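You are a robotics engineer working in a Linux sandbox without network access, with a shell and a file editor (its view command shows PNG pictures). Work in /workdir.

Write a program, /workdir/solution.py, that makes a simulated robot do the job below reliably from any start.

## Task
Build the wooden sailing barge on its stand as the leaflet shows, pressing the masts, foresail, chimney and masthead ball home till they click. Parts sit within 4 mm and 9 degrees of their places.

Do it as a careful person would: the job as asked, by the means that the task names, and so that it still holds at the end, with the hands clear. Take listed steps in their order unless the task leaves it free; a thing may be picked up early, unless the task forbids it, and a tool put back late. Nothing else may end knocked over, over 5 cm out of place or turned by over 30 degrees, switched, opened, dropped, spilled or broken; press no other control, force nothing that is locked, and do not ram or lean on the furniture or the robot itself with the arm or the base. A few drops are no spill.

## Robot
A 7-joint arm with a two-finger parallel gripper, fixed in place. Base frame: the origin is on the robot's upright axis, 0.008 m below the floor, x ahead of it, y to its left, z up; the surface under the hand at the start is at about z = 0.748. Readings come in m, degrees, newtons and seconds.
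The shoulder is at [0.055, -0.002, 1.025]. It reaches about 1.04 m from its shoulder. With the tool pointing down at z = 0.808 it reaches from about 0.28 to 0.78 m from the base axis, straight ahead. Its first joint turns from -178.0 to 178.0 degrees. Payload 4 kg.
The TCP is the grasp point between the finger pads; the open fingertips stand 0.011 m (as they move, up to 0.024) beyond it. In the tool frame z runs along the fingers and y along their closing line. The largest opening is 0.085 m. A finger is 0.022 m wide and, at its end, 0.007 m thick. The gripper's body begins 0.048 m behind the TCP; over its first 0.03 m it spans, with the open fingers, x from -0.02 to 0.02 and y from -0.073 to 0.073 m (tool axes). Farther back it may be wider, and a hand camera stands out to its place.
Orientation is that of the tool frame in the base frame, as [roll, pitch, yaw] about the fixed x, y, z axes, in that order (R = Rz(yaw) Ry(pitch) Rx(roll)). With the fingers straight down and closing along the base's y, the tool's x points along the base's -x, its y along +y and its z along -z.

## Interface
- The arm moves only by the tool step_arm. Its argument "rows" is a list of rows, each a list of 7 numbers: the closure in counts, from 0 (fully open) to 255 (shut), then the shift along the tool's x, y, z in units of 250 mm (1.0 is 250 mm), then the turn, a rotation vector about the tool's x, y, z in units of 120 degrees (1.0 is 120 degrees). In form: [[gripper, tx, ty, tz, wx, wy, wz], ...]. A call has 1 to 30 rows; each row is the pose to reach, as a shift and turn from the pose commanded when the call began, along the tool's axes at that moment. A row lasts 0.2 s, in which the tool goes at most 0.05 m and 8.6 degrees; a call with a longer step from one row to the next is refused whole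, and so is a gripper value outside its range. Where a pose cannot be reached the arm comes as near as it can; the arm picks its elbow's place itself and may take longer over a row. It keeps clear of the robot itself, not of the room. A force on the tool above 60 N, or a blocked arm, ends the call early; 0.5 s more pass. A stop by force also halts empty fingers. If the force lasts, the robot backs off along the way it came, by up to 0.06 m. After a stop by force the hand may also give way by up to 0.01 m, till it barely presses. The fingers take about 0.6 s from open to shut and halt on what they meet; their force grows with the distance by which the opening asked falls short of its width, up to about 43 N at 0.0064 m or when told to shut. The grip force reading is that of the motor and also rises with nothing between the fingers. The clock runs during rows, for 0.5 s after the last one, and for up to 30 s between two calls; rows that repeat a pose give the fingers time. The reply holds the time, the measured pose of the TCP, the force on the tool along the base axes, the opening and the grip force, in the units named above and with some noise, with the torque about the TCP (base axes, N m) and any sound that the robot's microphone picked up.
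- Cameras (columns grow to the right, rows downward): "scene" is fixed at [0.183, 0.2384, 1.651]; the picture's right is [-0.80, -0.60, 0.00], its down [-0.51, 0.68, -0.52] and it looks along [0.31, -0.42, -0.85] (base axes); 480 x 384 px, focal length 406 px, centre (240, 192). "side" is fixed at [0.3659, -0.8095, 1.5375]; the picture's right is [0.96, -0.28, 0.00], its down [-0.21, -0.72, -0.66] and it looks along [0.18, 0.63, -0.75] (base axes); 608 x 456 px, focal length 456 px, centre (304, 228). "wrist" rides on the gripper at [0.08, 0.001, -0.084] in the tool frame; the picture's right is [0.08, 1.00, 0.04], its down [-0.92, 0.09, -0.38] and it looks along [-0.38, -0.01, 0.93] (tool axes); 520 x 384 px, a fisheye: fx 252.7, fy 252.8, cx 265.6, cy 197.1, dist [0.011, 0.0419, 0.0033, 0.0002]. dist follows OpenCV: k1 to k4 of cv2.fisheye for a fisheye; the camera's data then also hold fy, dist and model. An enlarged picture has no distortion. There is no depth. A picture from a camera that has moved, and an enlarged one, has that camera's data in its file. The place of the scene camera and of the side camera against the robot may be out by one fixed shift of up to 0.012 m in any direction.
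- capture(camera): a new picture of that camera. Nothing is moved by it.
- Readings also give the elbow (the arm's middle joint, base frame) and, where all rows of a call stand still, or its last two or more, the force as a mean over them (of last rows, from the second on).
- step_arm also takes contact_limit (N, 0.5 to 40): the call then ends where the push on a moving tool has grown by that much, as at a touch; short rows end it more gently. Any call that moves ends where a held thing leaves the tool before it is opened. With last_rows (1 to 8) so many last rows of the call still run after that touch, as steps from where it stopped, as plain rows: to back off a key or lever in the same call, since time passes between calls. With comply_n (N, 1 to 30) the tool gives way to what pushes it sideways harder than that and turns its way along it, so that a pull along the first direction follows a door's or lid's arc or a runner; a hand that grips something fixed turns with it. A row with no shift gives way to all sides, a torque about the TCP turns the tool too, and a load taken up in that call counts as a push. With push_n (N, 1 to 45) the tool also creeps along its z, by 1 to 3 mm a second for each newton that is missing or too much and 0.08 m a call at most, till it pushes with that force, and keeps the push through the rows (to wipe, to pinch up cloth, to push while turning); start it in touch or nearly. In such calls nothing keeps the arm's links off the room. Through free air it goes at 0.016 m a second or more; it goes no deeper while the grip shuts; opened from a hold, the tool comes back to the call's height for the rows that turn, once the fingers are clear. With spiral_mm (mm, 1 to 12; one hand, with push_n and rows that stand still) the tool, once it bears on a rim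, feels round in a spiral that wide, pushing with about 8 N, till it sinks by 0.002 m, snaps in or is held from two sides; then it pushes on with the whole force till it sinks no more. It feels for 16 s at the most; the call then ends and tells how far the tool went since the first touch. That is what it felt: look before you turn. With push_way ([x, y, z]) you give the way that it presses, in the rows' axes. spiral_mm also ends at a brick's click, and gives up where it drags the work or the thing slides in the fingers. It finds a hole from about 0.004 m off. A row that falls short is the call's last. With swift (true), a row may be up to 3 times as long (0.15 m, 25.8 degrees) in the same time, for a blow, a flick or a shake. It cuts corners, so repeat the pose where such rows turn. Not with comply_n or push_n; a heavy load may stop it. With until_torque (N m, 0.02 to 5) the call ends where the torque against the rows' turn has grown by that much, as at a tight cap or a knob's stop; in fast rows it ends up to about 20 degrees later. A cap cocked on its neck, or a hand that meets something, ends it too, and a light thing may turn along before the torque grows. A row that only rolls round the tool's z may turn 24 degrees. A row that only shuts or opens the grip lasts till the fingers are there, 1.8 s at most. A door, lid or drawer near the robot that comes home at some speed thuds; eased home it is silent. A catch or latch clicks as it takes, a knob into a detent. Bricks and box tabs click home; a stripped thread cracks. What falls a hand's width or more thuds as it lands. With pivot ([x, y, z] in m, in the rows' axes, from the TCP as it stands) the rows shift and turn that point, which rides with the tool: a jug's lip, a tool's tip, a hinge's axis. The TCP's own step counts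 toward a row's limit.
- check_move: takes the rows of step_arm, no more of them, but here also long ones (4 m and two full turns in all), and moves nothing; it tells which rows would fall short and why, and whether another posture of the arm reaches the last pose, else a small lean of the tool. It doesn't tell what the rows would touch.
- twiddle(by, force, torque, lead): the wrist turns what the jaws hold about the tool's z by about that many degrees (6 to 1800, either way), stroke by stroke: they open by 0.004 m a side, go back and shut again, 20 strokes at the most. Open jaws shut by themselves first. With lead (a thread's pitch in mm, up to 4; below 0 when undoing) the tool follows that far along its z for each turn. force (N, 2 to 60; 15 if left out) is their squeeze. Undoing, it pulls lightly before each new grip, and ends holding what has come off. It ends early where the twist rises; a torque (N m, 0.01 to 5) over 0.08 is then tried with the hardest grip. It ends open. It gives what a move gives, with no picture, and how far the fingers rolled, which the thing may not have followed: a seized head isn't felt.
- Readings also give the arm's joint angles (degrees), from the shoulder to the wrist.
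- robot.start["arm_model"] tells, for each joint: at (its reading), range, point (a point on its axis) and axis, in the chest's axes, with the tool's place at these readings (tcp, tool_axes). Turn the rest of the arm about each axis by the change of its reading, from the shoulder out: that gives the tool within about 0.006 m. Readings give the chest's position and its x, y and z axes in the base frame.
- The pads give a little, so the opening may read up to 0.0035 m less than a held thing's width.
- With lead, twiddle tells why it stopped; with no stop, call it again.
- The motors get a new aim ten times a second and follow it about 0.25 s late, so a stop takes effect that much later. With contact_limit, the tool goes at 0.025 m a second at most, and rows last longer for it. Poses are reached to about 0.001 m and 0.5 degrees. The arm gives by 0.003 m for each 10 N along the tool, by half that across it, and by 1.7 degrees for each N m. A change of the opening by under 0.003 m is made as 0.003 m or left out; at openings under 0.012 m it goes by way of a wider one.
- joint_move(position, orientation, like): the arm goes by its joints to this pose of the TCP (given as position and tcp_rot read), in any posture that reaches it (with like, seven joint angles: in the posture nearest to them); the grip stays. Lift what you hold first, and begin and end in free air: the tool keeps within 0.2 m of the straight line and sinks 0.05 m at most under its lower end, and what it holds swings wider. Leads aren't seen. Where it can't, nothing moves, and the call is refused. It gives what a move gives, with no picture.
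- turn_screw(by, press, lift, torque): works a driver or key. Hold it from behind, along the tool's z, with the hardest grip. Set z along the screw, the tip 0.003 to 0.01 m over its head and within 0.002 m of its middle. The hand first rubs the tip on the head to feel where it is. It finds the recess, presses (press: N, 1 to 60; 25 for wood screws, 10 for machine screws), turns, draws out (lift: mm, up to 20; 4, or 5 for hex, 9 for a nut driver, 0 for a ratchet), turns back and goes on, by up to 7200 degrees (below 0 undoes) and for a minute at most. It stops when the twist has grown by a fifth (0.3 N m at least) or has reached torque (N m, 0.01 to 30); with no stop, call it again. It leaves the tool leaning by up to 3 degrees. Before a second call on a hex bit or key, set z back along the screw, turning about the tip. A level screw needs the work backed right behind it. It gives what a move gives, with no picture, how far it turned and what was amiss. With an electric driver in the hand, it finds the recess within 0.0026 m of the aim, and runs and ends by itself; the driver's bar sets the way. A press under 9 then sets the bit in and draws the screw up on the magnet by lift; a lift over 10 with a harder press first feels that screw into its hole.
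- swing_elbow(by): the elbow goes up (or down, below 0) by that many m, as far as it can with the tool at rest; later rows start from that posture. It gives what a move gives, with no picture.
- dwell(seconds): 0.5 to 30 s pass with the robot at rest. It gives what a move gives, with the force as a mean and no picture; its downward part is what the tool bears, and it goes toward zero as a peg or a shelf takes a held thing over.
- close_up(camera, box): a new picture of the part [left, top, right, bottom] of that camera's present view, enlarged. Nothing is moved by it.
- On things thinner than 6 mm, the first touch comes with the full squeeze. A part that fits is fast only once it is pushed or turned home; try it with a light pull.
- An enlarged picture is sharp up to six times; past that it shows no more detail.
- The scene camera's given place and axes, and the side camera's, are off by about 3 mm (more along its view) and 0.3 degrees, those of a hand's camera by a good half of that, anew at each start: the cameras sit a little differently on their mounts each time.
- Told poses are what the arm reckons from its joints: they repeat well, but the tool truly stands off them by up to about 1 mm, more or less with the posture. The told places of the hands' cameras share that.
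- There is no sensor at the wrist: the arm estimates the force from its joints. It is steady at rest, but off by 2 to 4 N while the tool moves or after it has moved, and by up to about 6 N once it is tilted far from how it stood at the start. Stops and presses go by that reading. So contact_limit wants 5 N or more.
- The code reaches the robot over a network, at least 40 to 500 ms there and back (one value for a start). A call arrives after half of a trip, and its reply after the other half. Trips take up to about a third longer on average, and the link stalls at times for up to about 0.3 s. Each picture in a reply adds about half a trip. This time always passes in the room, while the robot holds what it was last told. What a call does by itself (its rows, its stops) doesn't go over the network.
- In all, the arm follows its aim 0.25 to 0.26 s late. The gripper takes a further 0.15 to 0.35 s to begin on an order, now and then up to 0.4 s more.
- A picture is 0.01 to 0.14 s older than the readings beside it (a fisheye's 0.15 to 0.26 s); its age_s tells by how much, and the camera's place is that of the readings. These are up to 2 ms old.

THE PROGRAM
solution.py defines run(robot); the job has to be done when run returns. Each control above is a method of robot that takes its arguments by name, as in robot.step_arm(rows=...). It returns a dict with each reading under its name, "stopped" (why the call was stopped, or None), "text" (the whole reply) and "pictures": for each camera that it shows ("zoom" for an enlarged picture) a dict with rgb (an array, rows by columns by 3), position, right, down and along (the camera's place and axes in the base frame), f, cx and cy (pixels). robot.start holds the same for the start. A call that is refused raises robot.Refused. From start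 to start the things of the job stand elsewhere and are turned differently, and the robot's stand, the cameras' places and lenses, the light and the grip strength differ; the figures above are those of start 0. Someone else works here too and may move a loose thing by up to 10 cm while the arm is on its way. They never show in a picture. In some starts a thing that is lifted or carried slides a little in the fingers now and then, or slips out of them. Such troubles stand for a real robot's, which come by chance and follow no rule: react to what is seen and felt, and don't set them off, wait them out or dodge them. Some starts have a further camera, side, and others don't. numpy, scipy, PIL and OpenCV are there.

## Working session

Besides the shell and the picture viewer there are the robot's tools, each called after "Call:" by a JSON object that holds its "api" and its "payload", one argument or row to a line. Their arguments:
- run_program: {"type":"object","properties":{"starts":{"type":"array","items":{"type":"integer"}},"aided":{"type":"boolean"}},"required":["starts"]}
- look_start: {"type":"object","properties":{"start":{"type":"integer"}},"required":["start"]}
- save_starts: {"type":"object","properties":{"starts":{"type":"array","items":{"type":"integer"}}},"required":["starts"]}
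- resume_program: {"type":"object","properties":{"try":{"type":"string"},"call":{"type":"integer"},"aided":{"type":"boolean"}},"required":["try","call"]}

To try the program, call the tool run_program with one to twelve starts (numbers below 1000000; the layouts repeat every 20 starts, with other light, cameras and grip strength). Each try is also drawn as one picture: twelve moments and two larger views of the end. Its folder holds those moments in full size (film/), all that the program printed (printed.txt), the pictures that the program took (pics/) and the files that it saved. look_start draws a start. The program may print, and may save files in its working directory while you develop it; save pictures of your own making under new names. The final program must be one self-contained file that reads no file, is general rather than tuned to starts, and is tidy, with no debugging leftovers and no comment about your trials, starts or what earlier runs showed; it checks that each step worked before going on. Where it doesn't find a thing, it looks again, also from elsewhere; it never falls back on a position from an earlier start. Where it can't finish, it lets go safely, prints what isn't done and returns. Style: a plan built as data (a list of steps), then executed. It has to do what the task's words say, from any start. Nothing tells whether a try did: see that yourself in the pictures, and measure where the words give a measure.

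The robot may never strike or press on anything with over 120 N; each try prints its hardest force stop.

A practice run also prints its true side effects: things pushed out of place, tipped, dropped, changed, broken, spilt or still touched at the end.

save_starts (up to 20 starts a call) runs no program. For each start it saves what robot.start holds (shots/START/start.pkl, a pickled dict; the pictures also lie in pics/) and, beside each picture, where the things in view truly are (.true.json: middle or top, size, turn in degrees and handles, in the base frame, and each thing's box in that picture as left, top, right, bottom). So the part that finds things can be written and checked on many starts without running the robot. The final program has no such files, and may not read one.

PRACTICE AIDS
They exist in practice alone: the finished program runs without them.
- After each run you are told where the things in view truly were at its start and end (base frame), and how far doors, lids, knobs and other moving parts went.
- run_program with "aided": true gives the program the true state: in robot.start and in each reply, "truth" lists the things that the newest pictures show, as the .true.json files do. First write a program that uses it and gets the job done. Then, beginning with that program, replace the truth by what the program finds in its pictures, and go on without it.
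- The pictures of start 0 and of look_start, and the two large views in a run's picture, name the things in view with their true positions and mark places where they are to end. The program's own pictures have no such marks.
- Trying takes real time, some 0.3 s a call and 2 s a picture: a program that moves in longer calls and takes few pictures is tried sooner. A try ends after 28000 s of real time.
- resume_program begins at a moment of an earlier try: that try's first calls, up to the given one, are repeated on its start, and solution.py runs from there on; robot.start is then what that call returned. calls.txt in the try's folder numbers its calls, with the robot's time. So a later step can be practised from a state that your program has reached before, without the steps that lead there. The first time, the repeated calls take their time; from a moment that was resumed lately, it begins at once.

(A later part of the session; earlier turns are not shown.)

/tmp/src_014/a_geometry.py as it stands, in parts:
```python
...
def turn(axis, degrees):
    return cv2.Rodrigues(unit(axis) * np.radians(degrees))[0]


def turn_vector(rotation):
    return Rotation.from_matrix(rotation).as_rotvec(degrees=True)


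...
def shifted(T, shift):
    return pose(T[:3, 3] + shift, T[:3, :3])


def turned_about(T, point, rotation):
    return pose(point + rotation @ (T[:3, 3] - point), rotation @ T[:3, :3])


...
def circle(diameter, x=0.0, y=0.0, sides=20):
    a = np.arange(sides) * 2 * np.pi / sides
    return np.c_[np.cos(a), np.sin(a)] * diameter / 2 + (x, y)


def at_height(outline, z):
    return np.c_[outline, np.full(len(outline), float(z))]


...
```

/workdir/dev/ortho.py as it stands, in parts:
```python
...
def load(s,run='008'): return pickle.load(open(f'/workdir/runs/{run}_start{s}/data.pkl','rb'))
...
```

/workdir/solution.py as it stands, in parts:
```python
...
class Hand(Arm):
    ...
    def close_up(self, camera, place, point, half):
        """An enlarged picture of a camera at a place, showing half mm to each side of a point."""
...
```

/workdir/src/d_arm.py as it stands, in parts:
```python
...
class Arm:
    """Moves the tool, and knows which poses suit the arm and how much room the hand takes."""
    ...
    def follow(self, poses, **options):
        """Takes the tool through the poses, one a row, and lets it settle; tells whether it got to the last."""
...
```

View /workdir/runs/018_start41/film.png

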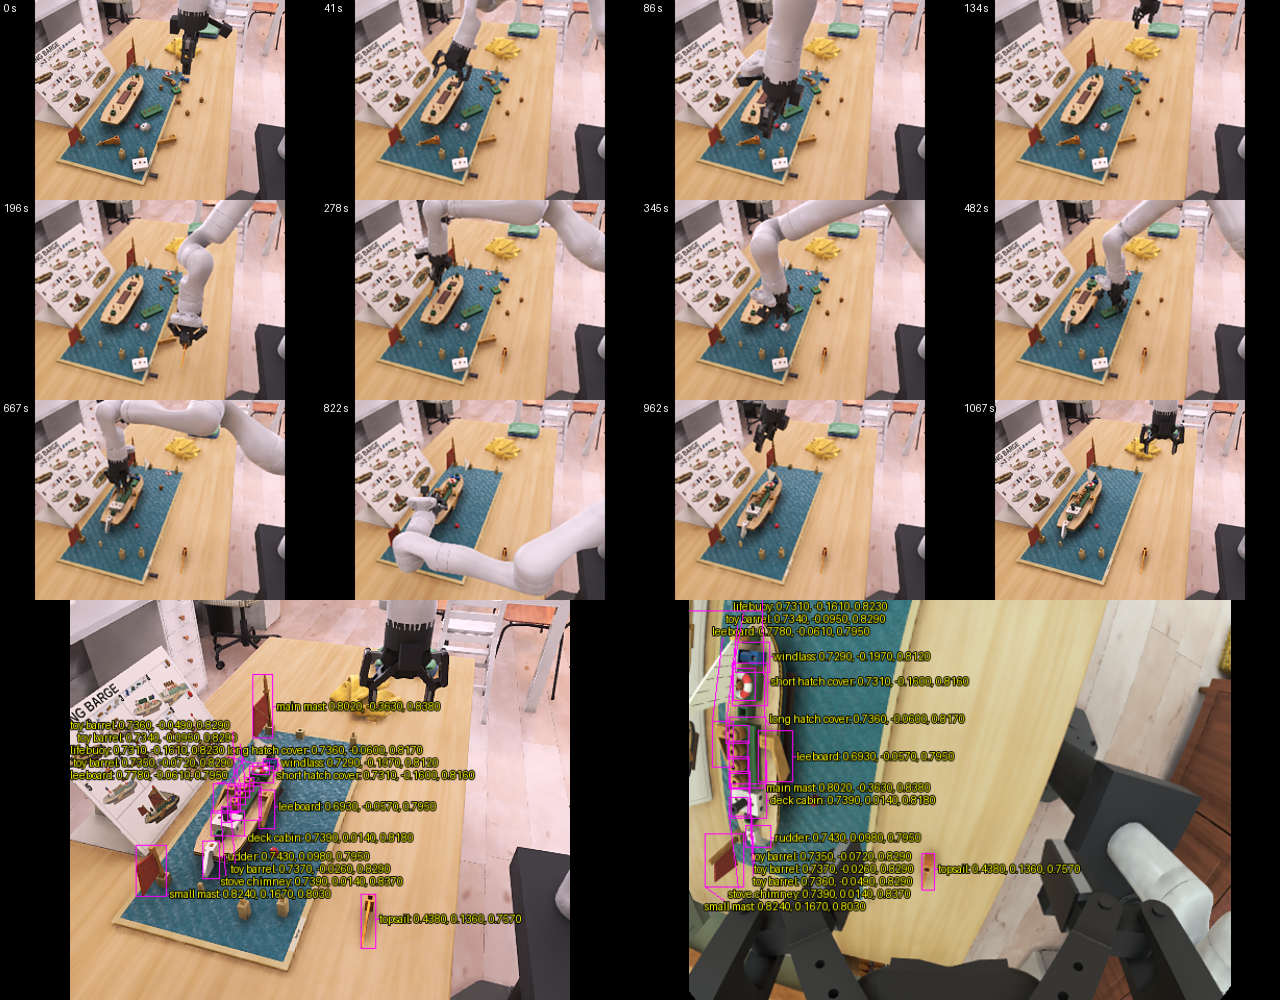

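```bash
cd /workdir && ls runs | tail -22 | tr '\n' ' '; d=$(ls -d runs/017*); wc -l $d/solution.py; tail -45 $d/solution.py; cat $d/printed.txt | head -40; sed -n 452,456p runs/018_start41/calls.txt
```

```text
014_start11 014_start12 014_start15 014_start2 014_start6 014_start8 014_start9 015_start9 016_start9 017_start10 018_start40 018_start41 018_start43 018_start44 018_start45 018_start47 018_start49 018_start50 018_start53 018_start54 018_start56 018_start57 417 runs/017_start10/solution.py
                return True
        return False

    def press(self, forces, floor, stir=0.0, **options):
        """Pushes straight down with one force after another, till it clicks or the tool sinks to a floor; eases off.

        Under load the arm bends aside and the hull would tip: so the tool is steered back, and stirred if asked.
        """
        way, origin, steered = (-self.aim[2, :3]).tolist(), self.tool[:3, 3], np.zeros(3)
        ring = [0 * X] * 2 + (list(at_height(circle(2 * stir, sides=10), 0)) if stir else []) + [0 * X]
        for force in forces:
            if not self.clicked and self.tool[2, 3] > floor:
                back = (origin - self.tool[:3, 3]).clip(-4, 4) * (X + Y)
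                self.follow([shifted(self.aim, back + offset) for offset in ring], push_n=force, push_way=way, **options)
                steered += back
        self.follow([shifted(self.aim, -share * steered) for share in (0.4, 0.7, 0.9, 1, 1, 1)], push_n=4, push_way=way)

    def raise_elbow(self):
        if abs(self.joints[2]) > 30:
            self.note(self.robot.swing_elbow(by=0.3))
            self.aim, self.rests = self.tool, 1

    def jump(self, goal):
        """Goes by the joints, ending with the elbow up."""
        self.note(self.robot.joint_move(position=(goal[:3, 3] / 1000).tolist(), like=self.joints_for(goal).tolist(),
                                        orientation=Rotation.from_matrix(goal[:3, :3]).as_euler("xyz", degrees=True).tolist()))
        self.aim, self.rests = self.tool, 1

    def set_fingers(self, opening):
        closure = float(np.clip((FULL_OPENING - opening) / FULL_OPENING * 255, 0, 255))
        if closure != self.closure:
            self.closure = closure
            self.follow([self.aim])




def run(robot):
    a = Arm.__new__(Arm); a.robot = robot; a.clicked = False; a.note(robot.start); a.aim, a.rests, a.closure = a.tool, 1, 255.0
    note = a.note
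    def n(r):
        note(r); print((a.tool[:3, 3]).round(1), r['force'], r.get('heard'), r['stopped'])
    a.note = n
    print(a.tool[:3, 3].round(1), robot.start['force'])
    a.press((12, 18, 22, 26, 30, 34, 38, 42, 45), a.tool[2, 3] - 7, 1.0)
[ 675.8 -299.3  864.3] [-1.6, 2.4, 3.8]
[ 677.6 -300.9  863.7] [-2.3, 1.6, 11.9] None None
[ 676.  -300.   863.6] [-2.1, 0.5, 17.0] None None
[ 677.3 -299.7  863.5] [-1.7, 0.2, 21.8] None None
[ 675.8 -301.4  861.8] [-2.9, -0.9, 26.8] snap None
[ 676.3 -301.   862.9] [-0.4, -0.4, 3.8] None None
452 878.7 s close_up
453 879.3 s close_up
454 882.5 s step_arm
455 884.3 s step_arm
456 886.4 s step_arm
```

```bash
cd /workdir && cp -r src /tmp/src_018 && cat > dev/exp.sh <<'E'
#!/bin/bash
cat /workdir/src/a_geometry.py /workdir/src/d_arm.py - > /workdir/solution.py <<'F'

def mk(robot, closure=255.0):
    a = Arm.__new__(Arm); a.robot = robot; a.clicked = False; a.note(robot.start); a.aim, a.rests, a.closure = a.tool, 1, closure
    note = a.note; R0 = a.tool[:3, :3]
    def n(r):
        note(r); print((a.tool[:3, 3]).round(1), turn_vector(a.tool[:3, :3] @ R0.T).round(1), r['force'], r.get('heard'), r['stopped'], round(a.opening, 1))
    a.note = n
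    print(a.tool[:3, 3].round(1), robot.start['force'])
    return a
F
cat >> /workdir/solution.py
E
chmod +x dev/exp.sh; dev/exp.sh <<'E'
def run(robot):
    a = mk(robot)
    way, origin = (-a.aim[2, :3]).tolist(), a.tool[:3, 3]
    for f in (10, 16, 22, 28, 33, 38, 42, 45):
        if a.clicked or a.tool[2, 3] < origin[2] - 12: break
        back = (origin - a.tool[:3, 3]).clip(-3, 3) * X
        a.follow([shifted(a.aim, back)] * 6, push_n=f, push_way=way)
    robot.close_up(camera='scene', box=[100, 100, 280, 290])
    a.follow([a.aim] * 6, push_n=3, push_way=way)
E
```

```text
(no output)
```

Call:
{"api": "resume_program", "payload": {
  "try": "018_start41",
  "call": 454
}}

```text
start 41: the program ran to its end; ended at 906 s after 10 calls; force stops 0; side effects: barge fore is still touched; picture: runs/019_start41/film.png
truly, at the start (base frame, m): rudder middle [0.602, 0.03, 0.774], turned 71.0 degrees; leeboard middle [0.518, 0.061, 0.756], turned -144.0 degrees; leeboard middle [0.59, -0.308, 0.76], turned 161.0 degrees; deck cabin middle [0.576, 0.19, 0.767], turned 114.0 degrees; long hatch cover middle [0.61, -0.076, 0.766], turned -134.0 degrees; toy barrel middle [0.51, -0.173, 0.754], turned 60.0 degrees; toy barrel middle [0.609, -0.243, 0.763], turned 174.0 degrees; toy barrel middle [0.409, -0.21, 0.754], turned -115.0 degrees; toy barrel middle [0.459, -0.108, 0.754], turned 104.0 degrees; short hatch cover middle [0.535, -0.245, 0.765], turned 39.0 degrees; lifebuoy middle [0.603, -0.382, 0.757], turned -87.0 degrees; windlass middle [0.509, -0.345, 0.758], turned 93.0 degrees; topsail middle [0.725, 0.126, 0.766], turned -161.0 degrees; stove chimney middle [0.524, 0.211, 0.75], turned -91.0 degrees; small mast middle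 [0.824, 0.167, 0.803], turned -92.0 degrees; main mast middle [0.801, -0.363, 0.838], turned -92.0 degrees
truly, at the end (base frame, m): rudder middle [0.743, 0.069, 0.795], turned -92.0 degrees; leeboard middle [0.693, -0.086, 0.795], turned -92.0 degrees; leeboard middle [0.779, -0.089, 0.795], turned -92.0 degrees; deck cabin middle [0.74, -0.015, 0.818], turned 87.0 degrees; long hatch cover middle [0.736, -0.088, 0.817], turned 88.0 degrees; toy barrel middle [0.736, -0.1, 0.829], turned 165.0 degrees; toy barrel middle [0.738, -0.054, 0.829], turned -163.0 degrees; toy barrel middle [0.735, -0.123, 0.829], turned -42.0 degrees; toy barrel middle [0.736, -0.077, 0.829], turned 104.0 degrees; short hatch cover middle [0.732, -0.188, 0.816], turned 87.0 degrees; lifebuoy middle [0.732, -0.189, 0.823], turned -76.0 degrees; windlass middle [0.73, -0.226, 0.812], turned -92.0 degrees; topsail middle [0.438, 0.136, 0.757], turned -90.0 degrees; stove chimney middle [0.74, -0.015, 0.837], turned 12.0 degrees; small mast middle [0.824, 0.167, 0.803], turned -92.0 degrees; main mast middle [0.802, -0.364, 0.838], turned -92.0 degrees
[ 731.6 -172.4  904.1] [0.0, 1.7, -1.4]
[ 732.  -170.2  902.3] [-1.3 -0.2 -0.2] [-1.2, 5.8, 9.7] None None 4.0
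[ 731.9 -169.9  902. ] [-1.4 -0.1 -0.1] [-2.8, 6.3, 15.7] None None 4.0
[ 731.9 -169.9  901.9] [-1.5 -0.1 -0.1] [-4.2, 6.6, 21.9] None None 4.0
[ 731.7 -170.   901.9] [-1.4 -0.4 -0. ] [-4.5, 7.7, 26.9] None None 4.0
[ 731.8 -170.   901.8] [-1.4 -0.4 -0.1] [-6.2, 6.7, 31.6] None None 4.0
[ 732.  -169.9  901.7] [-1.5 -0.4 -0.2] [-7.1, 6.2, 39.3] None None 4.0
[ 732.1 -169.9  901.6] [-1.6 -0.5 -0.2] [-8.3, 7.0, 41.3] None None 4.0
[ 731.8 -169.9  901.4] [-1.7 -0.7 -0.3] [-7.8, 7.1, 44.4] None None 4.0
[ 731.  -171.8  902.9] [-0.6 -0.4 -0. ] [1.6, 2.8, 3.1] None None 4.0
```

```bash
cd /workdir && python3 -c "
import pickle,numpy as np
for s in (41,45):
    T,sc,m=pickle.load(open('runs/018_start%d/cal.pkl'%s,'rb')); print((T@np.r_[143.28*sc,0,0,1]).round(1),T[:3,0].round(3),sc)
"; dev/exp.sh <<'E'
def run(robot):
    a = mk(robot)
    way, origin = (-a.aim[2, :3]).tolist(), a.tool[:3, 3]
    foot = np.array([729.5, -250, 797.]); hx = np.array([-0.035, -0.999, 0]); hy = np.cross(Z, hx)
    for f in (10, 16, 22, 28, 33, 38, 42, 45):
        if a.clicked or a.tool[2, 3] < origin[2] - 12: break
        back = (origin - a.tool[:3, 3]).clip(-3, 3) * (X + Y)
        A = shifted(a.aim, back)
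        rows = [A] * 2 + [turned_about(A, foot + 8 * Z, turn(hx, 2.5 * np.sin(p)) @ turn(Z, 4 * np.sin(2 * p))) for p in np.linspace(0, 2 * np.pi, 25)]
        a.follow(rows, push_n=f, push_way=way)
    a.follow([a.aim] * 6, push_n=3, push_way=way)
E
```

```text
[ 728.2 -250.   801.7    1. ] [-0.042 -0.999 -0.001] 1.0181108733083628
[ 733.7 -227.9  797.1    1. ] [ 0.109 -0.994 -0.001] 0.9774387086425198
```

Call:
{"api": "resume_program", "payload": {
  "try": "018_start41",
  "call": 454
}}

```text
start 41: the program ran to its end; ended at 925 s after 7 calls; force stops 0; side effects: barge fore is still touched; barge chimney does not stay where it was left; barge hatch does not stay where it was left; picture: runs/020_start41/film.png
truly, at the start (base frame, m): rudder middle [0.602, 0.03, 0.774], turned 71.0 degrees; leeboard middle [0.518, 0.061, 0.756], turned -144.0 degrees; leeboard middle [0.59, -0.308, 0.76], turned 161.0 degrees; deck cabin middle [0.576, 0.19, 0.767], turned 114.0 degrees; long hatch cover middle [0.61, -0.076, 0.766], turned -134.0 degrees; toy barrel middle [0.51, -0.173, 0.754], turned 60.0 degrees; toy barrel middle [0.609, -0.243, 0.763], turned 174.0 degrees; toy barrel middle [0.409, -0.21, 0.754], turned -115.0 degrees; toy barrel middle [0.459, -0.108, 0.754], turned 104.0 degrees; short hatch cover middle [0.535, -0.245, 0.765], turned 39.0 degrees; lifebuoy middle [0.603, -0.382, 0.757], turned -87.0 degrees; windlass middle [0.509, -0.345, 0.758], turned 93.0 degrees; topsail middle [0.725, 0.126, 0.766], turned -161.0 degrees; stove chimney middle [0.524, 0.211, 0.75], turned -91.0 degrees; small mast middle [0.824, 0.167, 0.803], turned -92.0 degrees; main mast middle [0.801, -0.363, 0.838], turned -92.0 degrees
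truly, at the end (base frame, m): rudder middle [0.744, 0.075, 0.808], turned -92.0 degrees; leeboard middle [0.695, -0.08, 0.8], turned -92.0 degrees; leeboard middle [0.78, -0.083, 0.801], turned -92.0 degrees; deck cabin middle [0.741, -0.01, 0.827], turned 87.0 degrees; long hatch cover middle [0.738, -0.083, 0.822], turned 88.0 degrees; toy barrel middle [0.737, -0.096, 0.834], turned 164.0 degrees; toy barrel middle [0.739, -0.05, 0.836], turned -163.0 degrees; toy barrel middle [0.736, -0.119, 0.833], turned -43.0 degrees; toy barrel middle [0.739, -0.073, 0.835], turned 103.0 degrees; short hatch cover middle [0.733, -0.184, 0.817], turned 87.0 degrees; lifebuoy middle [0.732, -0.184, 0.824], turned -76.0 degrees; windlass middle [0.731, -0.221, 0.811], turned -92.0 degrees; topsail middle [0.438, 0.136, 0.757], turned -90.0 degrees; stove chimney middle [0.74, -0.011, 0.846], turned 12.0 degrees; small mast middle [0.824, 0.166, 0.803], turned -92.0 degrees; main mast middle [0.802, -0.364, 0.838], turned -92.0 degrees
[ 731.6 -172.4  904.1] [0.0, 1.7, -1.4]
[ 732.4 -170.   902.4] [-1.1  0.  -0.2] [-1.1, 4.3, 8.5] None None 4.0
[ 731.6 -169.3  902.1] [-0.7 -0.3 -0.8] [-2.3, 8.5, 16.0] None None 4.0
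[ 732.5 -170.1  902.1] [-0.4 -0.3 -1. ] [-3.3, 12.0, 21.8] None None 4.0
[ 732.6 -170.   902.2] [ 0.1 -0.6 -0.8] [-3.4, 12.0, 26.9] None None 4.0
[ 732.7 -171.8  902.3] [ 0.4 -0.9 -1. ] [-3.3, 14.3, 32.1] None None 4.0
[ 734.  -172.9  901.7] [-0.  -0.3 -0.1] [4.2, 12.5, 38.2] snap None 4.0
[ 732.  -173.   904.1] [ 0.9 -0.6  0.1] [3.6, 10.5, 4.7] None None 4.0
```

```bash
cd /workdir && dev/exp.sh <<'E'
def run(robot):
    a = mk(robot)
    way, origin, F0 = (-a.aim[2, :3]).tolist(), a.tool[:3, 3], a.force
    foot = np.array([728.2, -250, 801.7]); hx = np.array([-0.042, -0.999, 0])
    if a.tool[1, 3] > -165: foot = np.array([733.7, -227.9, 797.1]); hx = np.array([0.109, -0.994, 0])
    for k, f in enumerate((13, 19, 25, 31, 38, 45, 45)):
        if a.clicked or a.tool[2, 3] < origin[2] - 12: break
        back = (origin - a.tool[:3, 3]).clip(-3, 3) * (X + Y)
        A = shifted(a.aim, back)
        rows = [A] * 2 + [turned_about(A, foot + 8 * Z, turn(hx, 2.5 * np.sin(p)) @ turn(Z, 4 * np.sin(2 * p))) for p in np.linspace(0, 2 * np.pi, 25)]
        a.follow(rows, push_n=f, push_way=way)
        if k == 0: origin = a.tool[:3, 3]
    a.follow([a.aim] * 6, push_n=4, push_way=way)
    a.follow([shifted(a.aim, 0.6 * (a.force - F0) * (X + Y))] * 3, push_n=4, push_way=way)
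E
```

```text
(no output)
```

Call:
{"api": "resume_program", "payload": {
  "try": "018_start41",
  "call": 454
}}

```text
start 41: the program ran to its end; ended at 927 s after 8 calls; force stops 0; side effects: barge fore is still touched; barge rudder does not stay where it was left; picture: runs/021_start41/film.png
truly, at the start (base frame, m): rudder middle [0.602, 0.03, 0.774], turned 71.0 degrees; leeboard middle [0.518, 0.061, 0.756], turned -144.0 degrees; leeboard middle [0.59, -0.308, 0.76], turned 161.0 degrees; deck cabin middle [0.576, 0.19, 0.767], turned 114.0 degrees; long hatch cover middle [0.61, -0.076, 0.766], turned -134.0 degrees; toy barrel middle [0.51, -0.173, 0.754], turned 60.0 degrees; toy barrel middle [0.609, -0.243, 0.763], turned 174.0 degrees; toy barrel middle [0.409, -0.21, 0.754], turned -115.0 degrees; toy barrel middle [0.459, -0.108, 0.754], turned 104.0 degrees; short hatch cover middle [0.535, -0.245, 0.765], turned 39.0 degrees; lifebuoy middle [0.603, -0.382, 0.757], turned -87.0 degrees; windlass middle [0.509, -0.345, 0.758], turned 93.0 degrees; topsail middle [0.725, 0.126, 0.766], turned -161.0 degrees; stove chimney middle [0.524, 0.211, 0.75], turned -91.0 degrees; small mast middle [0.824, 0.167, 0.803], turned -92.0 degrees; main mast middle [0.801, -0.363, 0.838], turned -92.0 degrees
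truly, at the end (base frame, m): rudder middle [0.745, 0.077, 0.811], turned -92.0 degrees; leeboard middle [0.696, -0.077, 0.801], turned -92.0 degrees; leeboard middle [0.781, -0.081, 0.802], turned -92.0 degrees; deck cabin middle [0.741, -0.008, 0.829], turned 87.0 degrees; long hatch cover middle [0.738, -0.081, 0.823], turned 88.0 degrees; toy barrel middle [0.738, -0.094, 0.835], turned 164.0 degrees; toy barrel middle [0.74, -0.048, 0.838], turned -163.0 degrees; toy barrel middle [0.737, -0.117, 0.834], turned -43.0 degrees; toy barrel middle [0.739, -0.071, 0.837], turned 103.0 degrees; short hatch cover middle [0.733, -0.181, 0.817], turned 87.0 degrees; lifebuoy middle [0.733, -0.182, 0.823], turned -76.0 degrees; windlass middle [0.731, -0.218, 0.81], turned -92.0 degrees; topsail middle [0.438, 0.136, 0.757], turned -90.0 degrees; stove chimney middle [0.741, -0.009, 0.848], turned 12.0 degrees; small mast middle [0.824, 0.166, 0.803], turned -92.0 degrees; main mast middle [0.802, -0.364, 0.838], turned -92.0 degrees
[ 731.6 -172.4  904.1] [0.0, 1.7, -1.4]
[ 732.1 -169.7  902. ] [-1.3  0.1 -0.3] [-2.4, 4.8, 12.0] None None 4.0
[ 732.6 -168.4  901.8] [-1.1  0.1 -0.7] [-2.5, 7.5, 18.0] None None 4.0
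[ 732.6 -166.5  901.8] [-0.7 -0.5 -1.1] [-5.4, 11.3, 25.8] None None 4.0
[ 733.2 -166.5  902. ] [-0.  -0.5 -0.9] [-5.4, 13.8, 31.4] None None 4.0
[ 733.4 -169.7  901.7] [ 0.1 -0.9 -1.4] [-3.9, 13.4, 37.9] None None 4.0
[ 732.5 -173.1  900.8] [-0.9 -1.6 -1. ] [-4.2, 11.4, 43.5] snap None 4.0
[ 732.4 -172.9  903.6] [-0.  -0.8 -0.1] [3.3, 7.7, 5.6] None None 4.0
[ 733.  -171.6  903.3] [-0.5 -0.5 -0.2] [3.1, 5.5, 3.5] None None 4.0
```

Call:
{"api": "resume_program", "payload": {
  "try": "018_start45",
  "call": 529
}}

```text
start 45: the program ran to its end; ended at 937 s after 8 calls; force stops 0; side effects: barge fore is still touched; picture: runs/022_start45/film.png
truly, at the start (base frame, m): rudder middle [0.57, 0.086, 0.77], turned 114.0 degrees; leeboard middle [0.473, 0.098, 0.754], turned 88.0 degrees; leeboard middle [0.652, -0.367, 0.757], turned 26.0 degrees; deck cabin middle [0.533, 0.251, 0.76], turned 0.0 degrees; long hatch cover middle [0.393, -0.182, 0.754], turned 83.0 degrees; toy barrel middle [0.63, -0.005, 0.76], turned 50.0 degrees; toy barrel middle [0.494, -0.065, 0.751], turned 98.0 degrees; toy barrel middle [0.456, -0.122, 0.751], turned 122.0 degrees; toy barrel middle [0.531, -0.36, 0.751], turned -9.0 degrees; short hatch cover middle [0.541, -0.182, 0.762], turned 15.0 degrees; lifebuoy middle [0.6, -0.211, 0.754], turned -155.0 degrees; windlass middle [0.584, -0.462, 0.75], turned -113.0 degrees; topsail middle [0.696, 0.134, 0.762], turned 40.0 degrees; stove chimney middle [0.474, 0.197, 0.747], turned 4.0 degrees; small mast middle [0.764, 0.183, 0.799], turned -84.0 degrees; main mast middle [0.82, -0.325, 0.832], turned -84.0 degrees
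truly, at the end (base frame, m): rudder middle [0.703, 0.078, 0.791], turned -84.0 degrees; leeboard middle [0.678, -0.077, 0.791], turned -84.0 degrees; leeboard middle [0.76, -0.068, 0.791], turned -84.0 degrees; deck cabin middle [0.712, -0.003, 0.813], turned 96.0 degrees; long hatch cover middle [0.719, -0.074, 0.811], turned -84.0 degrees; toy barrel middle [0.718, -0.062, 0.824], turned -32.0 degrees; toy barrel middle [0.716, -0.04, 0.824], turned 48.0 degrees; toy barrel middle [0.721, -0.085, 0.824], turned 130.0 degrees; toy barrel middle [0.723, -0.107, 0.824], turned 51.0 degrees; short hatch cover middle [0.729, -0.17, 0.811], turned 96.0 degrees; lifebuoy middle [0.729, -0.169, 0.818], turned 64.0 degrees; windlass middle [0.732, -0.204, 0.807], turned -84.0 degrees; topsail middle [0.42, -0.329, 0.754], turned 45.0 degrees; stove chimney middle [0.712, -0.003, 0.831], turned 57.0 degrees; small mast middle [0.765, 0.183, 0.799], turned -84.0 degrees; main mast middle [0.821, -0.325, 0.832], turned -84.0 degrees
[ 725.6 -154.7  895.6] [0.7, 0.7, 4.8]
[ 726.6 -152.6  893.6] [-0.5 -0.1 -0.1] [-3.3, 2.3, 12.1] None None 3.6
[ 726.9 -152.5  892.9] [-0.2 -0.   0.2] [-2.2, 4.5, 19.0] None None 4.1
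[ 726.8 -152.8  892.4] [-0.2 -0.2  0.3] [-3.2, 3.7, 23.9] None None 4.1
[ 727.9 -152.7  892. ] [ 0.  -0.2  0.1] [-4.7, 4.0, 31.6] None None 4.3
[ 728.2 -153.2  890.8] [-0.4 -0.5 -0. ] [-2.9, 4.2, 37.6] None None 4.8
[ 725.6 -153.6  888.6] [-0.8 -1.4 -0. ] [-7.3, 3.5, 43.5] snap None 4.1
[ 725.6 -155.2  890.1] [ 0.1 -0.5  0.1] [6.5, -1.1, 4.9] None None 3.6
[ 726.3 -155.9  890. ] [ 0.6 -0.   0. ] [1.8, -1.9, 4.6] None None 3.6
```

```bash
cd /workdir && dev/exp.sh <<'E'
def run(robot):
    a = mk(robot)
    way, origin, F0 = (-a.aim[2, :3]).tolist(), a.tool[:3, 3], a.force
    ring = [0 * X] * 2 + list(at_height(circle(2.0, sides=10), 0)) + [0 * X]
    steered = 0 * X
    for k, f in enumerate((13, 19, 24, 28, 32, 36, 40, 45, 45)):
        if a.clicked or a.tool[2, 3] < origin[2] - 9: break
        back = (origin - a.tool[:3, 3]).clip(-8, 8) * (X + Y)
        steered = steered + back
        a.follow([shifted(a.aim, back * min(1, (i + 1) / 4) + o) for i, o in enumerate(ring)], push_n=f, push_way=way)
    a.follow([shifted(a.aim, -share * steered) for share in (0.3, 0.5, 0.7, 0.8, 0.8, 0.8)], push_n=4, push_way=way)
E
```

```text
(no output)
```

Call:
{"api": "resume_program", "payload": {
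  "try": "018_start41",
  "call": 497
}}

```text
start 41: the program ran to its end; ended at 1015 s after 9 calls; force stops 0; side effects: none; picture: runs/023_start41/film.png
truly, at the start (base frame, m): rudder middle [0.602, 0.03, 0.774], turned 71.0 degrees; leeboard middle [0.518, 0.061, 0.756], turned -144.0 degrees; leeboard middle [0.59, -0.308, 0.76], turned 161.0 degrees; deck cabin middle [0.576, 0.19, 0.767], turned 114.0 degrees; long hatch cover middle [0.61, -0.076, 0.766], turned -134.0 degrees; toy barrel middle [0.51, -0.173, 0.754], turned 60.0 degrees; toy barrel middle [0.609, -0.243, 0.763], turned 174.0 degrees; toy barrel middle [0.409, -0.21, 0.754], turned -115.0 degrees; toy barrel middle [0.459, -0.108, 0.754], turned 104.0 degrees; short hatch cover middle [0.535, -0.245, 0.765], turned 39.0 degrees; lifebuoy middle [0.603, -0.382, 0.757], turned -87.0 degrees; windlass middle [0.509, -0.345, 0.758], turned 93.0 degrees; topsail middle [0.725, 0.126, 0.766], turned -161.0 degrees; stove chimney middle [0.524, 0.211, 0.75], turned -91.0 degrees; small mast middle [0.824, 0.167, 0.803], turned -92.0 degrees; main mast middle [0.801, -0.363, 0.838], turned -92.0 degrees
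truly, at the end (base frame, m): rudder middle [0.74, 0.098, 0.795], turned -92.0 degrees; leeboard middle [0.692, -0.057, 0.795], turned -92.0 degrees; leeboard middle [0.777, -0.06, 0.795], turned -92.0 degrees; deck cabin middle [0.738, 0.014, 0.818], turned 89.0 degrees; long hatch cover middle [0.735, -0.059, 0.817], turned 88.0 degrees; toy barrel middle [0.734, -0.07, 0.829], turned 165.0 degrees; toy barrel middle [0.736, -0.024, 0.829], turned -165.0 degrees; toy barrel middle [0.733, -0.093, 0.829], turned -43.0 degrees; toy barrel middle [0.735, -0.047, 0.829], turned 103.0 degrees; short hatch cover middle [0.731, -0.159, 0.816], turned 88.0 degrees; lifebuoy middle [0.731, -0.158, 0.823], turned -75.0 degrees; windlass middle [0.73, -0.196, 0.812], turned -92.0 degrees; topsail middle [0.438, 0.136, 0.757], turned -90.0 degrees; stove chimney middle [0.738, 0.014, 0.837], turned 13.0 degrees; small mast middle [0.824, 0.168, 0.803], turned -92.0 degrees; main mast middle [0.802, -0.363, 0.838], turned -92.0 degrees
[ 726.5 -226.7  872.1] [0.5, 1.2, 0.0]
[ 728.  -226.5  872. ] [-0.1 -0.6  0.1] [-0.3, 1.7, 13.1] None None 0.0
[ 727.5 -228.9  870.5] [-0.3 -1.   0.1] [0.6, -1.3, 19.3] None None 0.0
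[ 727.  -231.7  868.5] [-0.8 -1.2 -0.1] [-2.2, -3.4, 24.9] None None 0.0
[ 727.  -227.3  870.9] [-0.9 -1.6 -0.1] [0.1, -5.1, 28.4] None None 0.0
[ 726.5 -231.3  868.3] [-1.3 -1.7 -0.3] [-1.4, -8.7, 31.4] None None 0.0
[ 726.6 -230.   868.7] [-1.5 -1.9 -0.4] [-1.6, -12.1, 37.6] None None 0.0
[ 727.8 -226.6  872.2] [-1.6 -2.1 -0.3] [-0.9, 2.6, 3.9] None stopped in row 15: the arm was blocked; the commanded pose is now the measured one 0.0
[ 725.4 -251.5  844.7] [-3.5 -2.8 -1.3] [-0.8, 0.0, -4.7] snap stopped in row 15: the arm was blocked; the commanded pose is now the measured one 0.0
[ 732.8 -264.7  830.8] [-3.7 -3.4 -1.1] [0.6, 1.7, -1.9] None None 0.0
```

Call:
{"api": "resume_program", "payload": {
  "try": "018_start45",
  "call": 537
}}

```text
start 45: the program ran to its end; ended at 941 s after 8 calls; force stops 0; side effects: the hand isn't clear of barge fore; picture: runs/024_start45/film.png
truly, at the start (base frame, m): rudder middle [0.57, 0.086, 0.77], turned 114.0 degrees; leeboard middle [0.473, 0.098, 0.754], turned 88.0 degrees; leeboard middle [0.652, -0.367, 0.757], turned 26.0 degrees; deck cabin middle [0.533, 0.251, 0.76], turned 0.0 degrees; long hatch cover middle [0.393, -0.182, 0.754], turned 83.0 degrees; toy barrel middle [0.63, -0.005, 0.76], turned 50.0 degrees; toy barrel middle [0.494, -0.065, 0.751], turned 98.0 degrees; toy barrel middle [0.456, -0.122, 0.751], turned 122.0 degrees; toy barrel middle [0.531, -0.36, 0.751], turned -9.0 degrees; short hatch cover middle [0.541, -0.182, 0.762], turned 15.0 degrees; lifebuoy middle [0.6, -0.211, 0.754], turned -155.0 degrees; windlass middle [0.584, -0.462, 0.75], turned -113.0 degrees; topsail middle [0.696, 0.134, 0.762], turned 40.0 degrees; stove chimney middle [0.474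, 0.197, 0.747], turned 4.0 degrees; small mast middle [0.764, 0.183, 0.799], turned -84.0 degrees; main mast middle [0.82, -0.325, 0.832], turned -84.0 degrees
truly, at the end (base frame, m): rudder middle [0.7, 0.078, 0.791], turned -84.0 degrees; leeboard middle [0.676, -0.076, 0.791], turned -84.0 degrees; leeboard middle [0.758, -0.067, 0.791], turned -84.0 degrees; deck cabin middle [0.71, -0.003, 0.813], turned 97.0 degrees; long hatch cover middle [0.718, -0.073, 0.811], turned -84.0 degrees; toy barrel middle [0.717, -0.062, 0.824], turned -32.0 degrees; toy barrel middle [0.714, -0.04, 0.824], turned 49.0 degrees; toy barrel middle [0.719, -0.084, 0.824], turned 130.0 degrees; toy barrel middle [0.722, -0.106, 0.824], turned 51.0 degrees; short hatch cover middle [0.728, -0.169, 0.811], turned 96.0 degrees; lifebuoy middle [0.728, -0.168, 0.818], turned 65.0 degrees; windlass middle [0.732, -0.203, 0.807], turned -83.0 degrees; topsail middle [0.42, -0.329, 0.754], turned 45.0 degrees; stove chimney middle [0.71, -0.003, 0.831], turned 58.0 degrees; small mast middle [0.765, 0.183, 0.799], turned -84.0 degrees; main mast middle [0.82, -0.325, 0.832], turned -84.0 degrees
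[ 733.  -231.6  864.9] [1.2, 1.0, 4.2]
[ 734.4 -232.   864.5] [-0.1 -0.5  0.1] [-0.9, 1.2, 13.3] None None 0.0
[ 734.3 -231.5  864.2] [-0.1 -0.8  0.1] [-2.3, 2.1, 18.8] None None 0.0
[ 734.4 -232.2  863.7] [-0.3 -1.3  0.1] [-1.1, 1.5, 23.1] None None 0.0
[ 734.5 -235.8  861.6] [-0.7 -1.6  0. ] [-0.2, -1.9, 28.3] None None 0.0
[ 733.9 -232.1  863.6] [-0.5 -2.  -0.2] [0.5, -2.3, 32.1] None None 0.0
[ 733.9 -234.6  861.7] [-0.9 -2.4 -0.2] [2.2, -5.1, 35.9] None None 0.0
[ 733.9 -233.   863.7] [-0.9 -2.7 -0.3] [-2.6, 3.1, 7.6] snap stopped in row 15: the arm was blocked; the commanded pose is now the measured one 0.0
[ 739.6 -242.9  858.7] [-1.2 -2.6 -0.4] [1.1, 0.5, 1.1] None None 0.0
```

```bash
cd /workdir && python3 -c "
import pickle,numpy as np
s=pickle.load(open('shots/0/start.pkl','rb')); m=s['arm_model']
print(m['range']); print(np.round(m['point'],3)); print(s['text'][:600])
"; cat dev/simmast.py; cat dev/sim.py; awk '/^STEP small mast/,0' runs/018_start57/log.txt | sed -e 's/ j \[.*mean force/ mF/' | cut -c1-170 | head -40
```

```text
[[-175.0, 175.0], [-126.0, 126.0], [-175.0, 175.0], [2.0, 145.0], [-175.0, 175.0], [-117.0, 117.0], [-175.0, 175.0]]
[[ 0.06   0.    -0.128]
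 [ 0.055 -0.002  0.   ]
 [ 0.075 -0.061  0.201]
 [ 0.107 -0.114  0.402]
 [ 0.192 -0.301  0.363]
 [ 0.232 -0.397  0.343]
 [ 0.232 -0.397  0.176]]
t: 0.0
position: [0.2322, -0.3968, 1.0583]
tcp_rot: [180.0, 0.0, -180.0]
force: [0.0, 0.0, 0.0]
torque: [0.0, 0.0, 0.0]
opening: 0.0852
gripper_force: 0.1
joint angles: [-65.1, 17.1, 2.2, 83.8, -0.7, 79.1, -112.6]
elbow: [0.107, -0.114, 1.4268]
chest position: [0.0, -0.0, 1.0248]
chest axes: [[1.0, 0.0, 0.0], [0.0, 1.0, 0.0], [0.0, 0.0, 1.0]]
# lying masts: simmast.py first last
import sys
src=open('/workdir/dev/sim.py').read().split("if __name__")[0]; exec(src)
_pd2=put_down
def put_down(hand,move):
    p=hand.held; _pd2(hand,move); H=hand.bench.holders[p.name]; COST.append(('rise',(move.goal-H)[2,3])); p.pose=H
for seed in range(int(sys.argv[1]),int(sys.argv[2])+1):
    rng=np.random.default_rng(seed); out=[]
    for k in (13,14,15):
        COST=[]; h=mk(seed); b=h.bench
        for s in PLAN[:k]:
            p=b.loose(s.part)[0]; p.pose=b.seat(s); p.seated=True
        step=PLAN[k]; p=b.loose(step.part)[0]; R=rest_turns(p.name)
        while True:
            P=pose(b.at((rng.uniform(130,350)*(-1 if k==15 else 1),rng.uniform(-120,110),0)),turn(Z,rng.uniform(0,360))@R[rng.integers(2)])@pose(-p.shape.middle)
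            p.pose=shifted(P,-b.height(apply(P,p.shape.corners)).min()*Z); ob=b.obstacles(p); ob=ob[(ob[:,2]>b.water+3)&(ob[:,2]<b.water+60)]
            if cKDTree(ob[:,:2]).query(p.cloud()[:,:2])[0].min()>3: break
        at=b.local(p.middle()).round(); t=time.time()
        try:
            for i in range(8):
                try:
                    if fit_part(h,step): break
                except Cramped:
                    COST.append(('DRAG',99))
                    if h.held: raise
            else: raise Trouble('loop')
            r='ok'
        except Trouble as e: r=str(e)
        print(seed,p.name,at[:2],r,'%.0fs'%(time.time()-t),[(n[:4],round(float(c),1)) for n,c in COST],flush=True)
# offline kinematic simulation with perfect perception: sim.py first last [v]
exec(open('/workdir/dev/lib.py').read())
LAY=pickle.load(open('/workdir/dev/layouts.pkl','rb')); VERB=len(sys.argv)>3
class FR:
    Refused=type('Refused',(Exception,),{})
    def __init__(s,st): s.start=st
def mk(seed):
    rng=np.random.default_rng(seed); T,k,tr=LAY[seed%40]; st=pickle.load(open(f'/workdir/shots/{seed%40}/start.pkl','rb'))
    h=Hand(FR(st))
    if seed>=40: T=pose(T[:3,3]+rng.uniform(-1,1,3)*(12,60,5),turn(Z,rng.uniform(-4,4))@T[:3,:3])
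    b=h.bench=Bench(T,round(k,2)); b.expect_masts()
    ts=[t for t in tr if t['name']=='topsail'][0]
    for name in ['topsail']+[n for n in b.missing() if n!='topsail']:
        sh=b.shapes[name]; R=rest_turns(name); up=max(R,key=lambda r:r[2,2]); side=min(R,key=lambda r:abs(r[2,2]))
        for it in range(500):
            if 'lee' in name: r=R[rng.choice([0,1,2,3],p=[.25,.05,.3,.4])]
            elif name=='chimney': r=side
            elif name in('barrel','windlass'): r=side if rng.random()<.15 else up
            elif name=='rudder': r=R[rng.choice([0,0,4,5])] if rng.random()<.3 else up
            else: r=up
            p=b.at((rng.uniform(-400,400),rng.uniform(-330,-65),0)); yaw=rng.uniform(0,360)
            if name=='topsail':
                p=apply(T@inverse(LAY[seed%40][0]),np.array(ts['centre'])*1000)+rng.normal(size=3)*it
                if seed<40: yaw=ts['yaw']
            P=pose(p,turn(Z,yaw)@r)@pose(-sh.middle); P=shifted(P,-b.height(apply(P,sh.corners)).min()*Z); t=Thing(name,sh,P,1.)
            ob=np.concatenate([q.cloud() for q in b.things(b.board)]+[(lambda f:f[f[:,2]>b.water+3])(b.obstacles())])
            if cKDTree(ob[:,:2]).query(t.cloud()[:,:2])[0].min()>(3 if name=='topsail' else 14) and np.linalg.norm(p[:2])>345: break
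        b.parts.append(t)
    h.aim=h.tool=h.from_polar([0,400,b.table+300,0,0,0])[0]; h.joints=np.zeros(7); h.want=0
    return h
def _follow(s,poses,**o):
    s.aim=s.tool=poses[-1]; s.opening=FULL_OPENING*(1-s.closure/255)
    if s.closure==255: s.opening=max(0,s.want-0.4)
    if 'push_n' in o: s.clicked=s.clicked or not s.held or np.random.random()<.15
    return True
Arm.follow=_follow
Hand.zoom=lambda s,*a:None
def recognise(*a): pass
def track_boat(*a): return True
def survey(*a): pass
def find_boat_again(*a): pass
def check_hold(*a): pass
def sits(hand,part,step,variant): part.pose=hand.bench.seat(step)@variant; return True
_ap=approach
def approach(hand,*a):
    m=_ap(hand,*a); hand.want=m.width; COST.append((a[0].name,m.cost)); return m
_pd=put_down
def put_down(hand,move):
    p=hand.held; _pd(hand,move); T=move.goal
    if p.name not in HOLDERS:
        ups=np.concatenate([alike(p.name,pose(rotation=rest))[:,2,:3] for rest in rest_turns(p.name)])@T[:3,:3].T
        T=turned_about(T,apply(T,p.shape.middle),turn_onto(ups[ups[:,2].argmax()],Z)); T=shifted(T,-hand.bench.height(apply(T,p.shape.corners)).min()*Z)
        if apart(T,move.goal)[1]>3: COST.append(('TIP',apart(T,move.goal)[1]))
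    p.pose=T
_LOG=LOG
def LOG(*a):
    if VERB and a[0] in('take',): _LOG(*a)
def one(seed):
    global COST,h
    COST=[]; h=mk(seed); t=time.time(); bad=[]; slow=[]
    for action in (set_aside,fit_part):
        for step in PLAN:
            t1=time.time()
            try:
                for k in range(7):
                    try:
                        if action(h,step): break
                    except Cramped:
                        COST.append(('DRAG'+step.part,99))
                        if h.held or k>2: raise
                else: raise Trouble('loop')
            except Trouble as e:
                import traceback; tb=traceback.extract_tb(e.__traceback__)
                p=h.held or h.bench.loose(step.part)[0]
                bad.append('%s/%s: %s @%s up%s at%s'%(action.__name__[:3],step.part,str(e)[9:25],'>'.join(x.name for x in tb[2:]),p.pose[2,:3].round(1),h.bench.local(p.pose[:3,3]).round())); h.held=None
                h.aim=h.tool=h.from_polar([0,400,h.bench.table+300,0,0,0])[0]
                if action is fit_part: p.pose=h.bench.seat(step); p.seated=True
            if time.time()-t1>25: slow.append('%s %.0fs'%(step.part[:8],time.time()-t1))
    print(seed,'takes',len(COST),'%.0fs'%(time.time()-t),[(n[:6],round(float(c),1)) for n,c in COST if c>4],slow,*bad,flush=True)
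if __name__=='__main__':
    for seed in range(int(sys.argv[1]),int(sys.argv[2])+1): one(seed)
STEP small mast
  #495 step_arm 13  t 752.80 [687.6 103.7 906.5] F [-0.9, 0.2, 0.7] op 85.1 mF: [-0.71, 0.17, 0.4]
  #496 close_up wrist
recognise small mast 1 score 0.91 moved [-0.    0.06 -0.69] axis 1.8 up [ 0.03 -0.    1.  ] other 0.00 vs truth 
  #497 step_arm 9  t 755.80 [770.8 114.1 916.8] F [-1.3, 0.5, 0.7] op 85.1 mF: [-1.2, 0.74, 0.82]
  #498 close_up wrist
  #499 close_up wrist
recognise small mast 2 score 0.90 moved [-0.23 -0.05  0.49] axis 0.0 up [0.03 0.   1.  ] other 0.00 vs truth 
take small mast cost 2.68 width 7.45 opening 19.45 polar [  9. 730. 874.  -5. -14. -12.] put [ -0. 640. 921.  -1. -15.  -4.] axis [1. 0. 0.] tip [ 0. -0. 91.]
  #500 step_arm 3  t 758.60 [770.8 114.  917. ] F [-1.3, 0.6, 0.6] op 19.4 mF: [-1.28, 0.63, 0.66]
  #501 step_arm 3  t 759.90 [774.3 113.1 902.4] F [-0.9, -0.4, 0.5] op 19.4 mF: [-0.6, -0.73, 0.67]
  #502 step_arm 12 {'contact_limit': 6} t 762.90 [781.2 112.1 873.7] F [-0.8, 0.7, 1.0] op 19.4 mF: [-0.74, 0.68, 1.15]
  #503 step_arm 3  t 764.80 [781.3 112.1 873.9] F [-0.6, -0.4, 1.4] op 7.2 mF: [-0.76, 0.19, 1.17]
  #504 step_arm 5  t 766.40 [781.3 112.2 905.7] F [0.7, 0.6, 0.9] op 7.2 mF: [0.65, 0.67, 0.99]
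  #505 close_up wrist
  #506 close_up scene
watch [-0.05  0.05  0.02]
hold small mast [0.9, 0.9] [195, 167] 0.90 slid [0.36 0.09 0.34] turned [-0.34  0.04  0.4 ] vs truth 
  #507 step_arm 9  t 768.80 [714.9  17.7 956.1] F [-0.7, 0.2, 0.4] op 0.0 j [11, 41, 17, 66, -12, 60, 2] heard: thud stopped in row 6: the held thing left the tool; the c
TROUBLE small mast it slipped out of the fingers
  #508 step_arm 7  t 770.90 [ 655.9   36.7 1030.8] F [-1.3, 0.1, 2.0] op 0.0 mF: [-1.5, 0.1, 1.87]
  #509 close_up wrist
  #510 close_up wrist
  #511 close_up wrist
  #512 close_up wrist
search small mas 0.89 [-329.    7.  -47.] 90 ; missing []
  #513 step_arm 3  t 775.10 [ 656.    36.7 1030.8] F [-1.2, 0.0, 2.0] op 85.1 mF: [-1.27, 0.05, 1.98]
  #514 step_arm 15  t 778.90 [659.2 123.1 843.1] F [2.0, 1.5, 3.6] op 85.1 mF: [2.02, 1.71, 3.18]
  #515 close_up wrist
  #516 close_up wrist
recognise small mast 1 score 0.89 moved [ 0.26 -0.24 -0.01] axis 0.1 up [ 0.04  1.   -0.  ] other 0.44 vs truth 
push 0.49 [ 17. 694. 787.   0.   0.  58.] [-19.   4.  59.] [0. 0. 1.]
  #517 step_arm 5  t 782.20 [659.2 123.1 843.2] F [2.0, 1.5, 3.4] op 85.1 mF: [2.01, 1.6, 3.49]
  #518 step_arm 3  t 784.30 [659.3 123.1 843.2] F [1.9, 1.7, 3.4] op 0.0 mF: [1.99, 1.58, 3.45]
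  #519 step_arm 16  t 788.20 [722.3 207.5 806. ] F [-1.1, -0.6, 0.7] op 0.0 mF: [-0.97, -0.37, -0.06]
  #520 step_arm 9 {'contact_limit': 6} t 790.60 [722.4 207.5 786.9] F [-1.4, 1.2, 4.5] op 0.0 mF: [-1.63, 1.13, 4.17]
  #521 step_arm 5 {'push_n': 6} t 792.20 [722.4 207.6 786.8] F [-2.1, 0.9, 5.8] op 0.0 mF: [-2.26, 0.96, 5.79]
  #522 step_arm 8 {'push_n': 4} t 794.50 [722.3 207.6 786.9] F [-1.8, 1.3, 4.2] op 0.0 mF: [-1.73, 1.14, 4.28]
  #523 step_arm 10 {'contact_limit': 10} t 797.10 [707.1 233.2 785.5] F [-0.5, 0.3, 0.8] op 0.0 mF: [-0.44, 0.08, 0.96]
  #524 step_arm 7  t 799.20 [707.7 233.  818.4] F [-1.4, -0.7, 1.6] op 0.0 mF: [-1.38, -0.57, 1.61]
```

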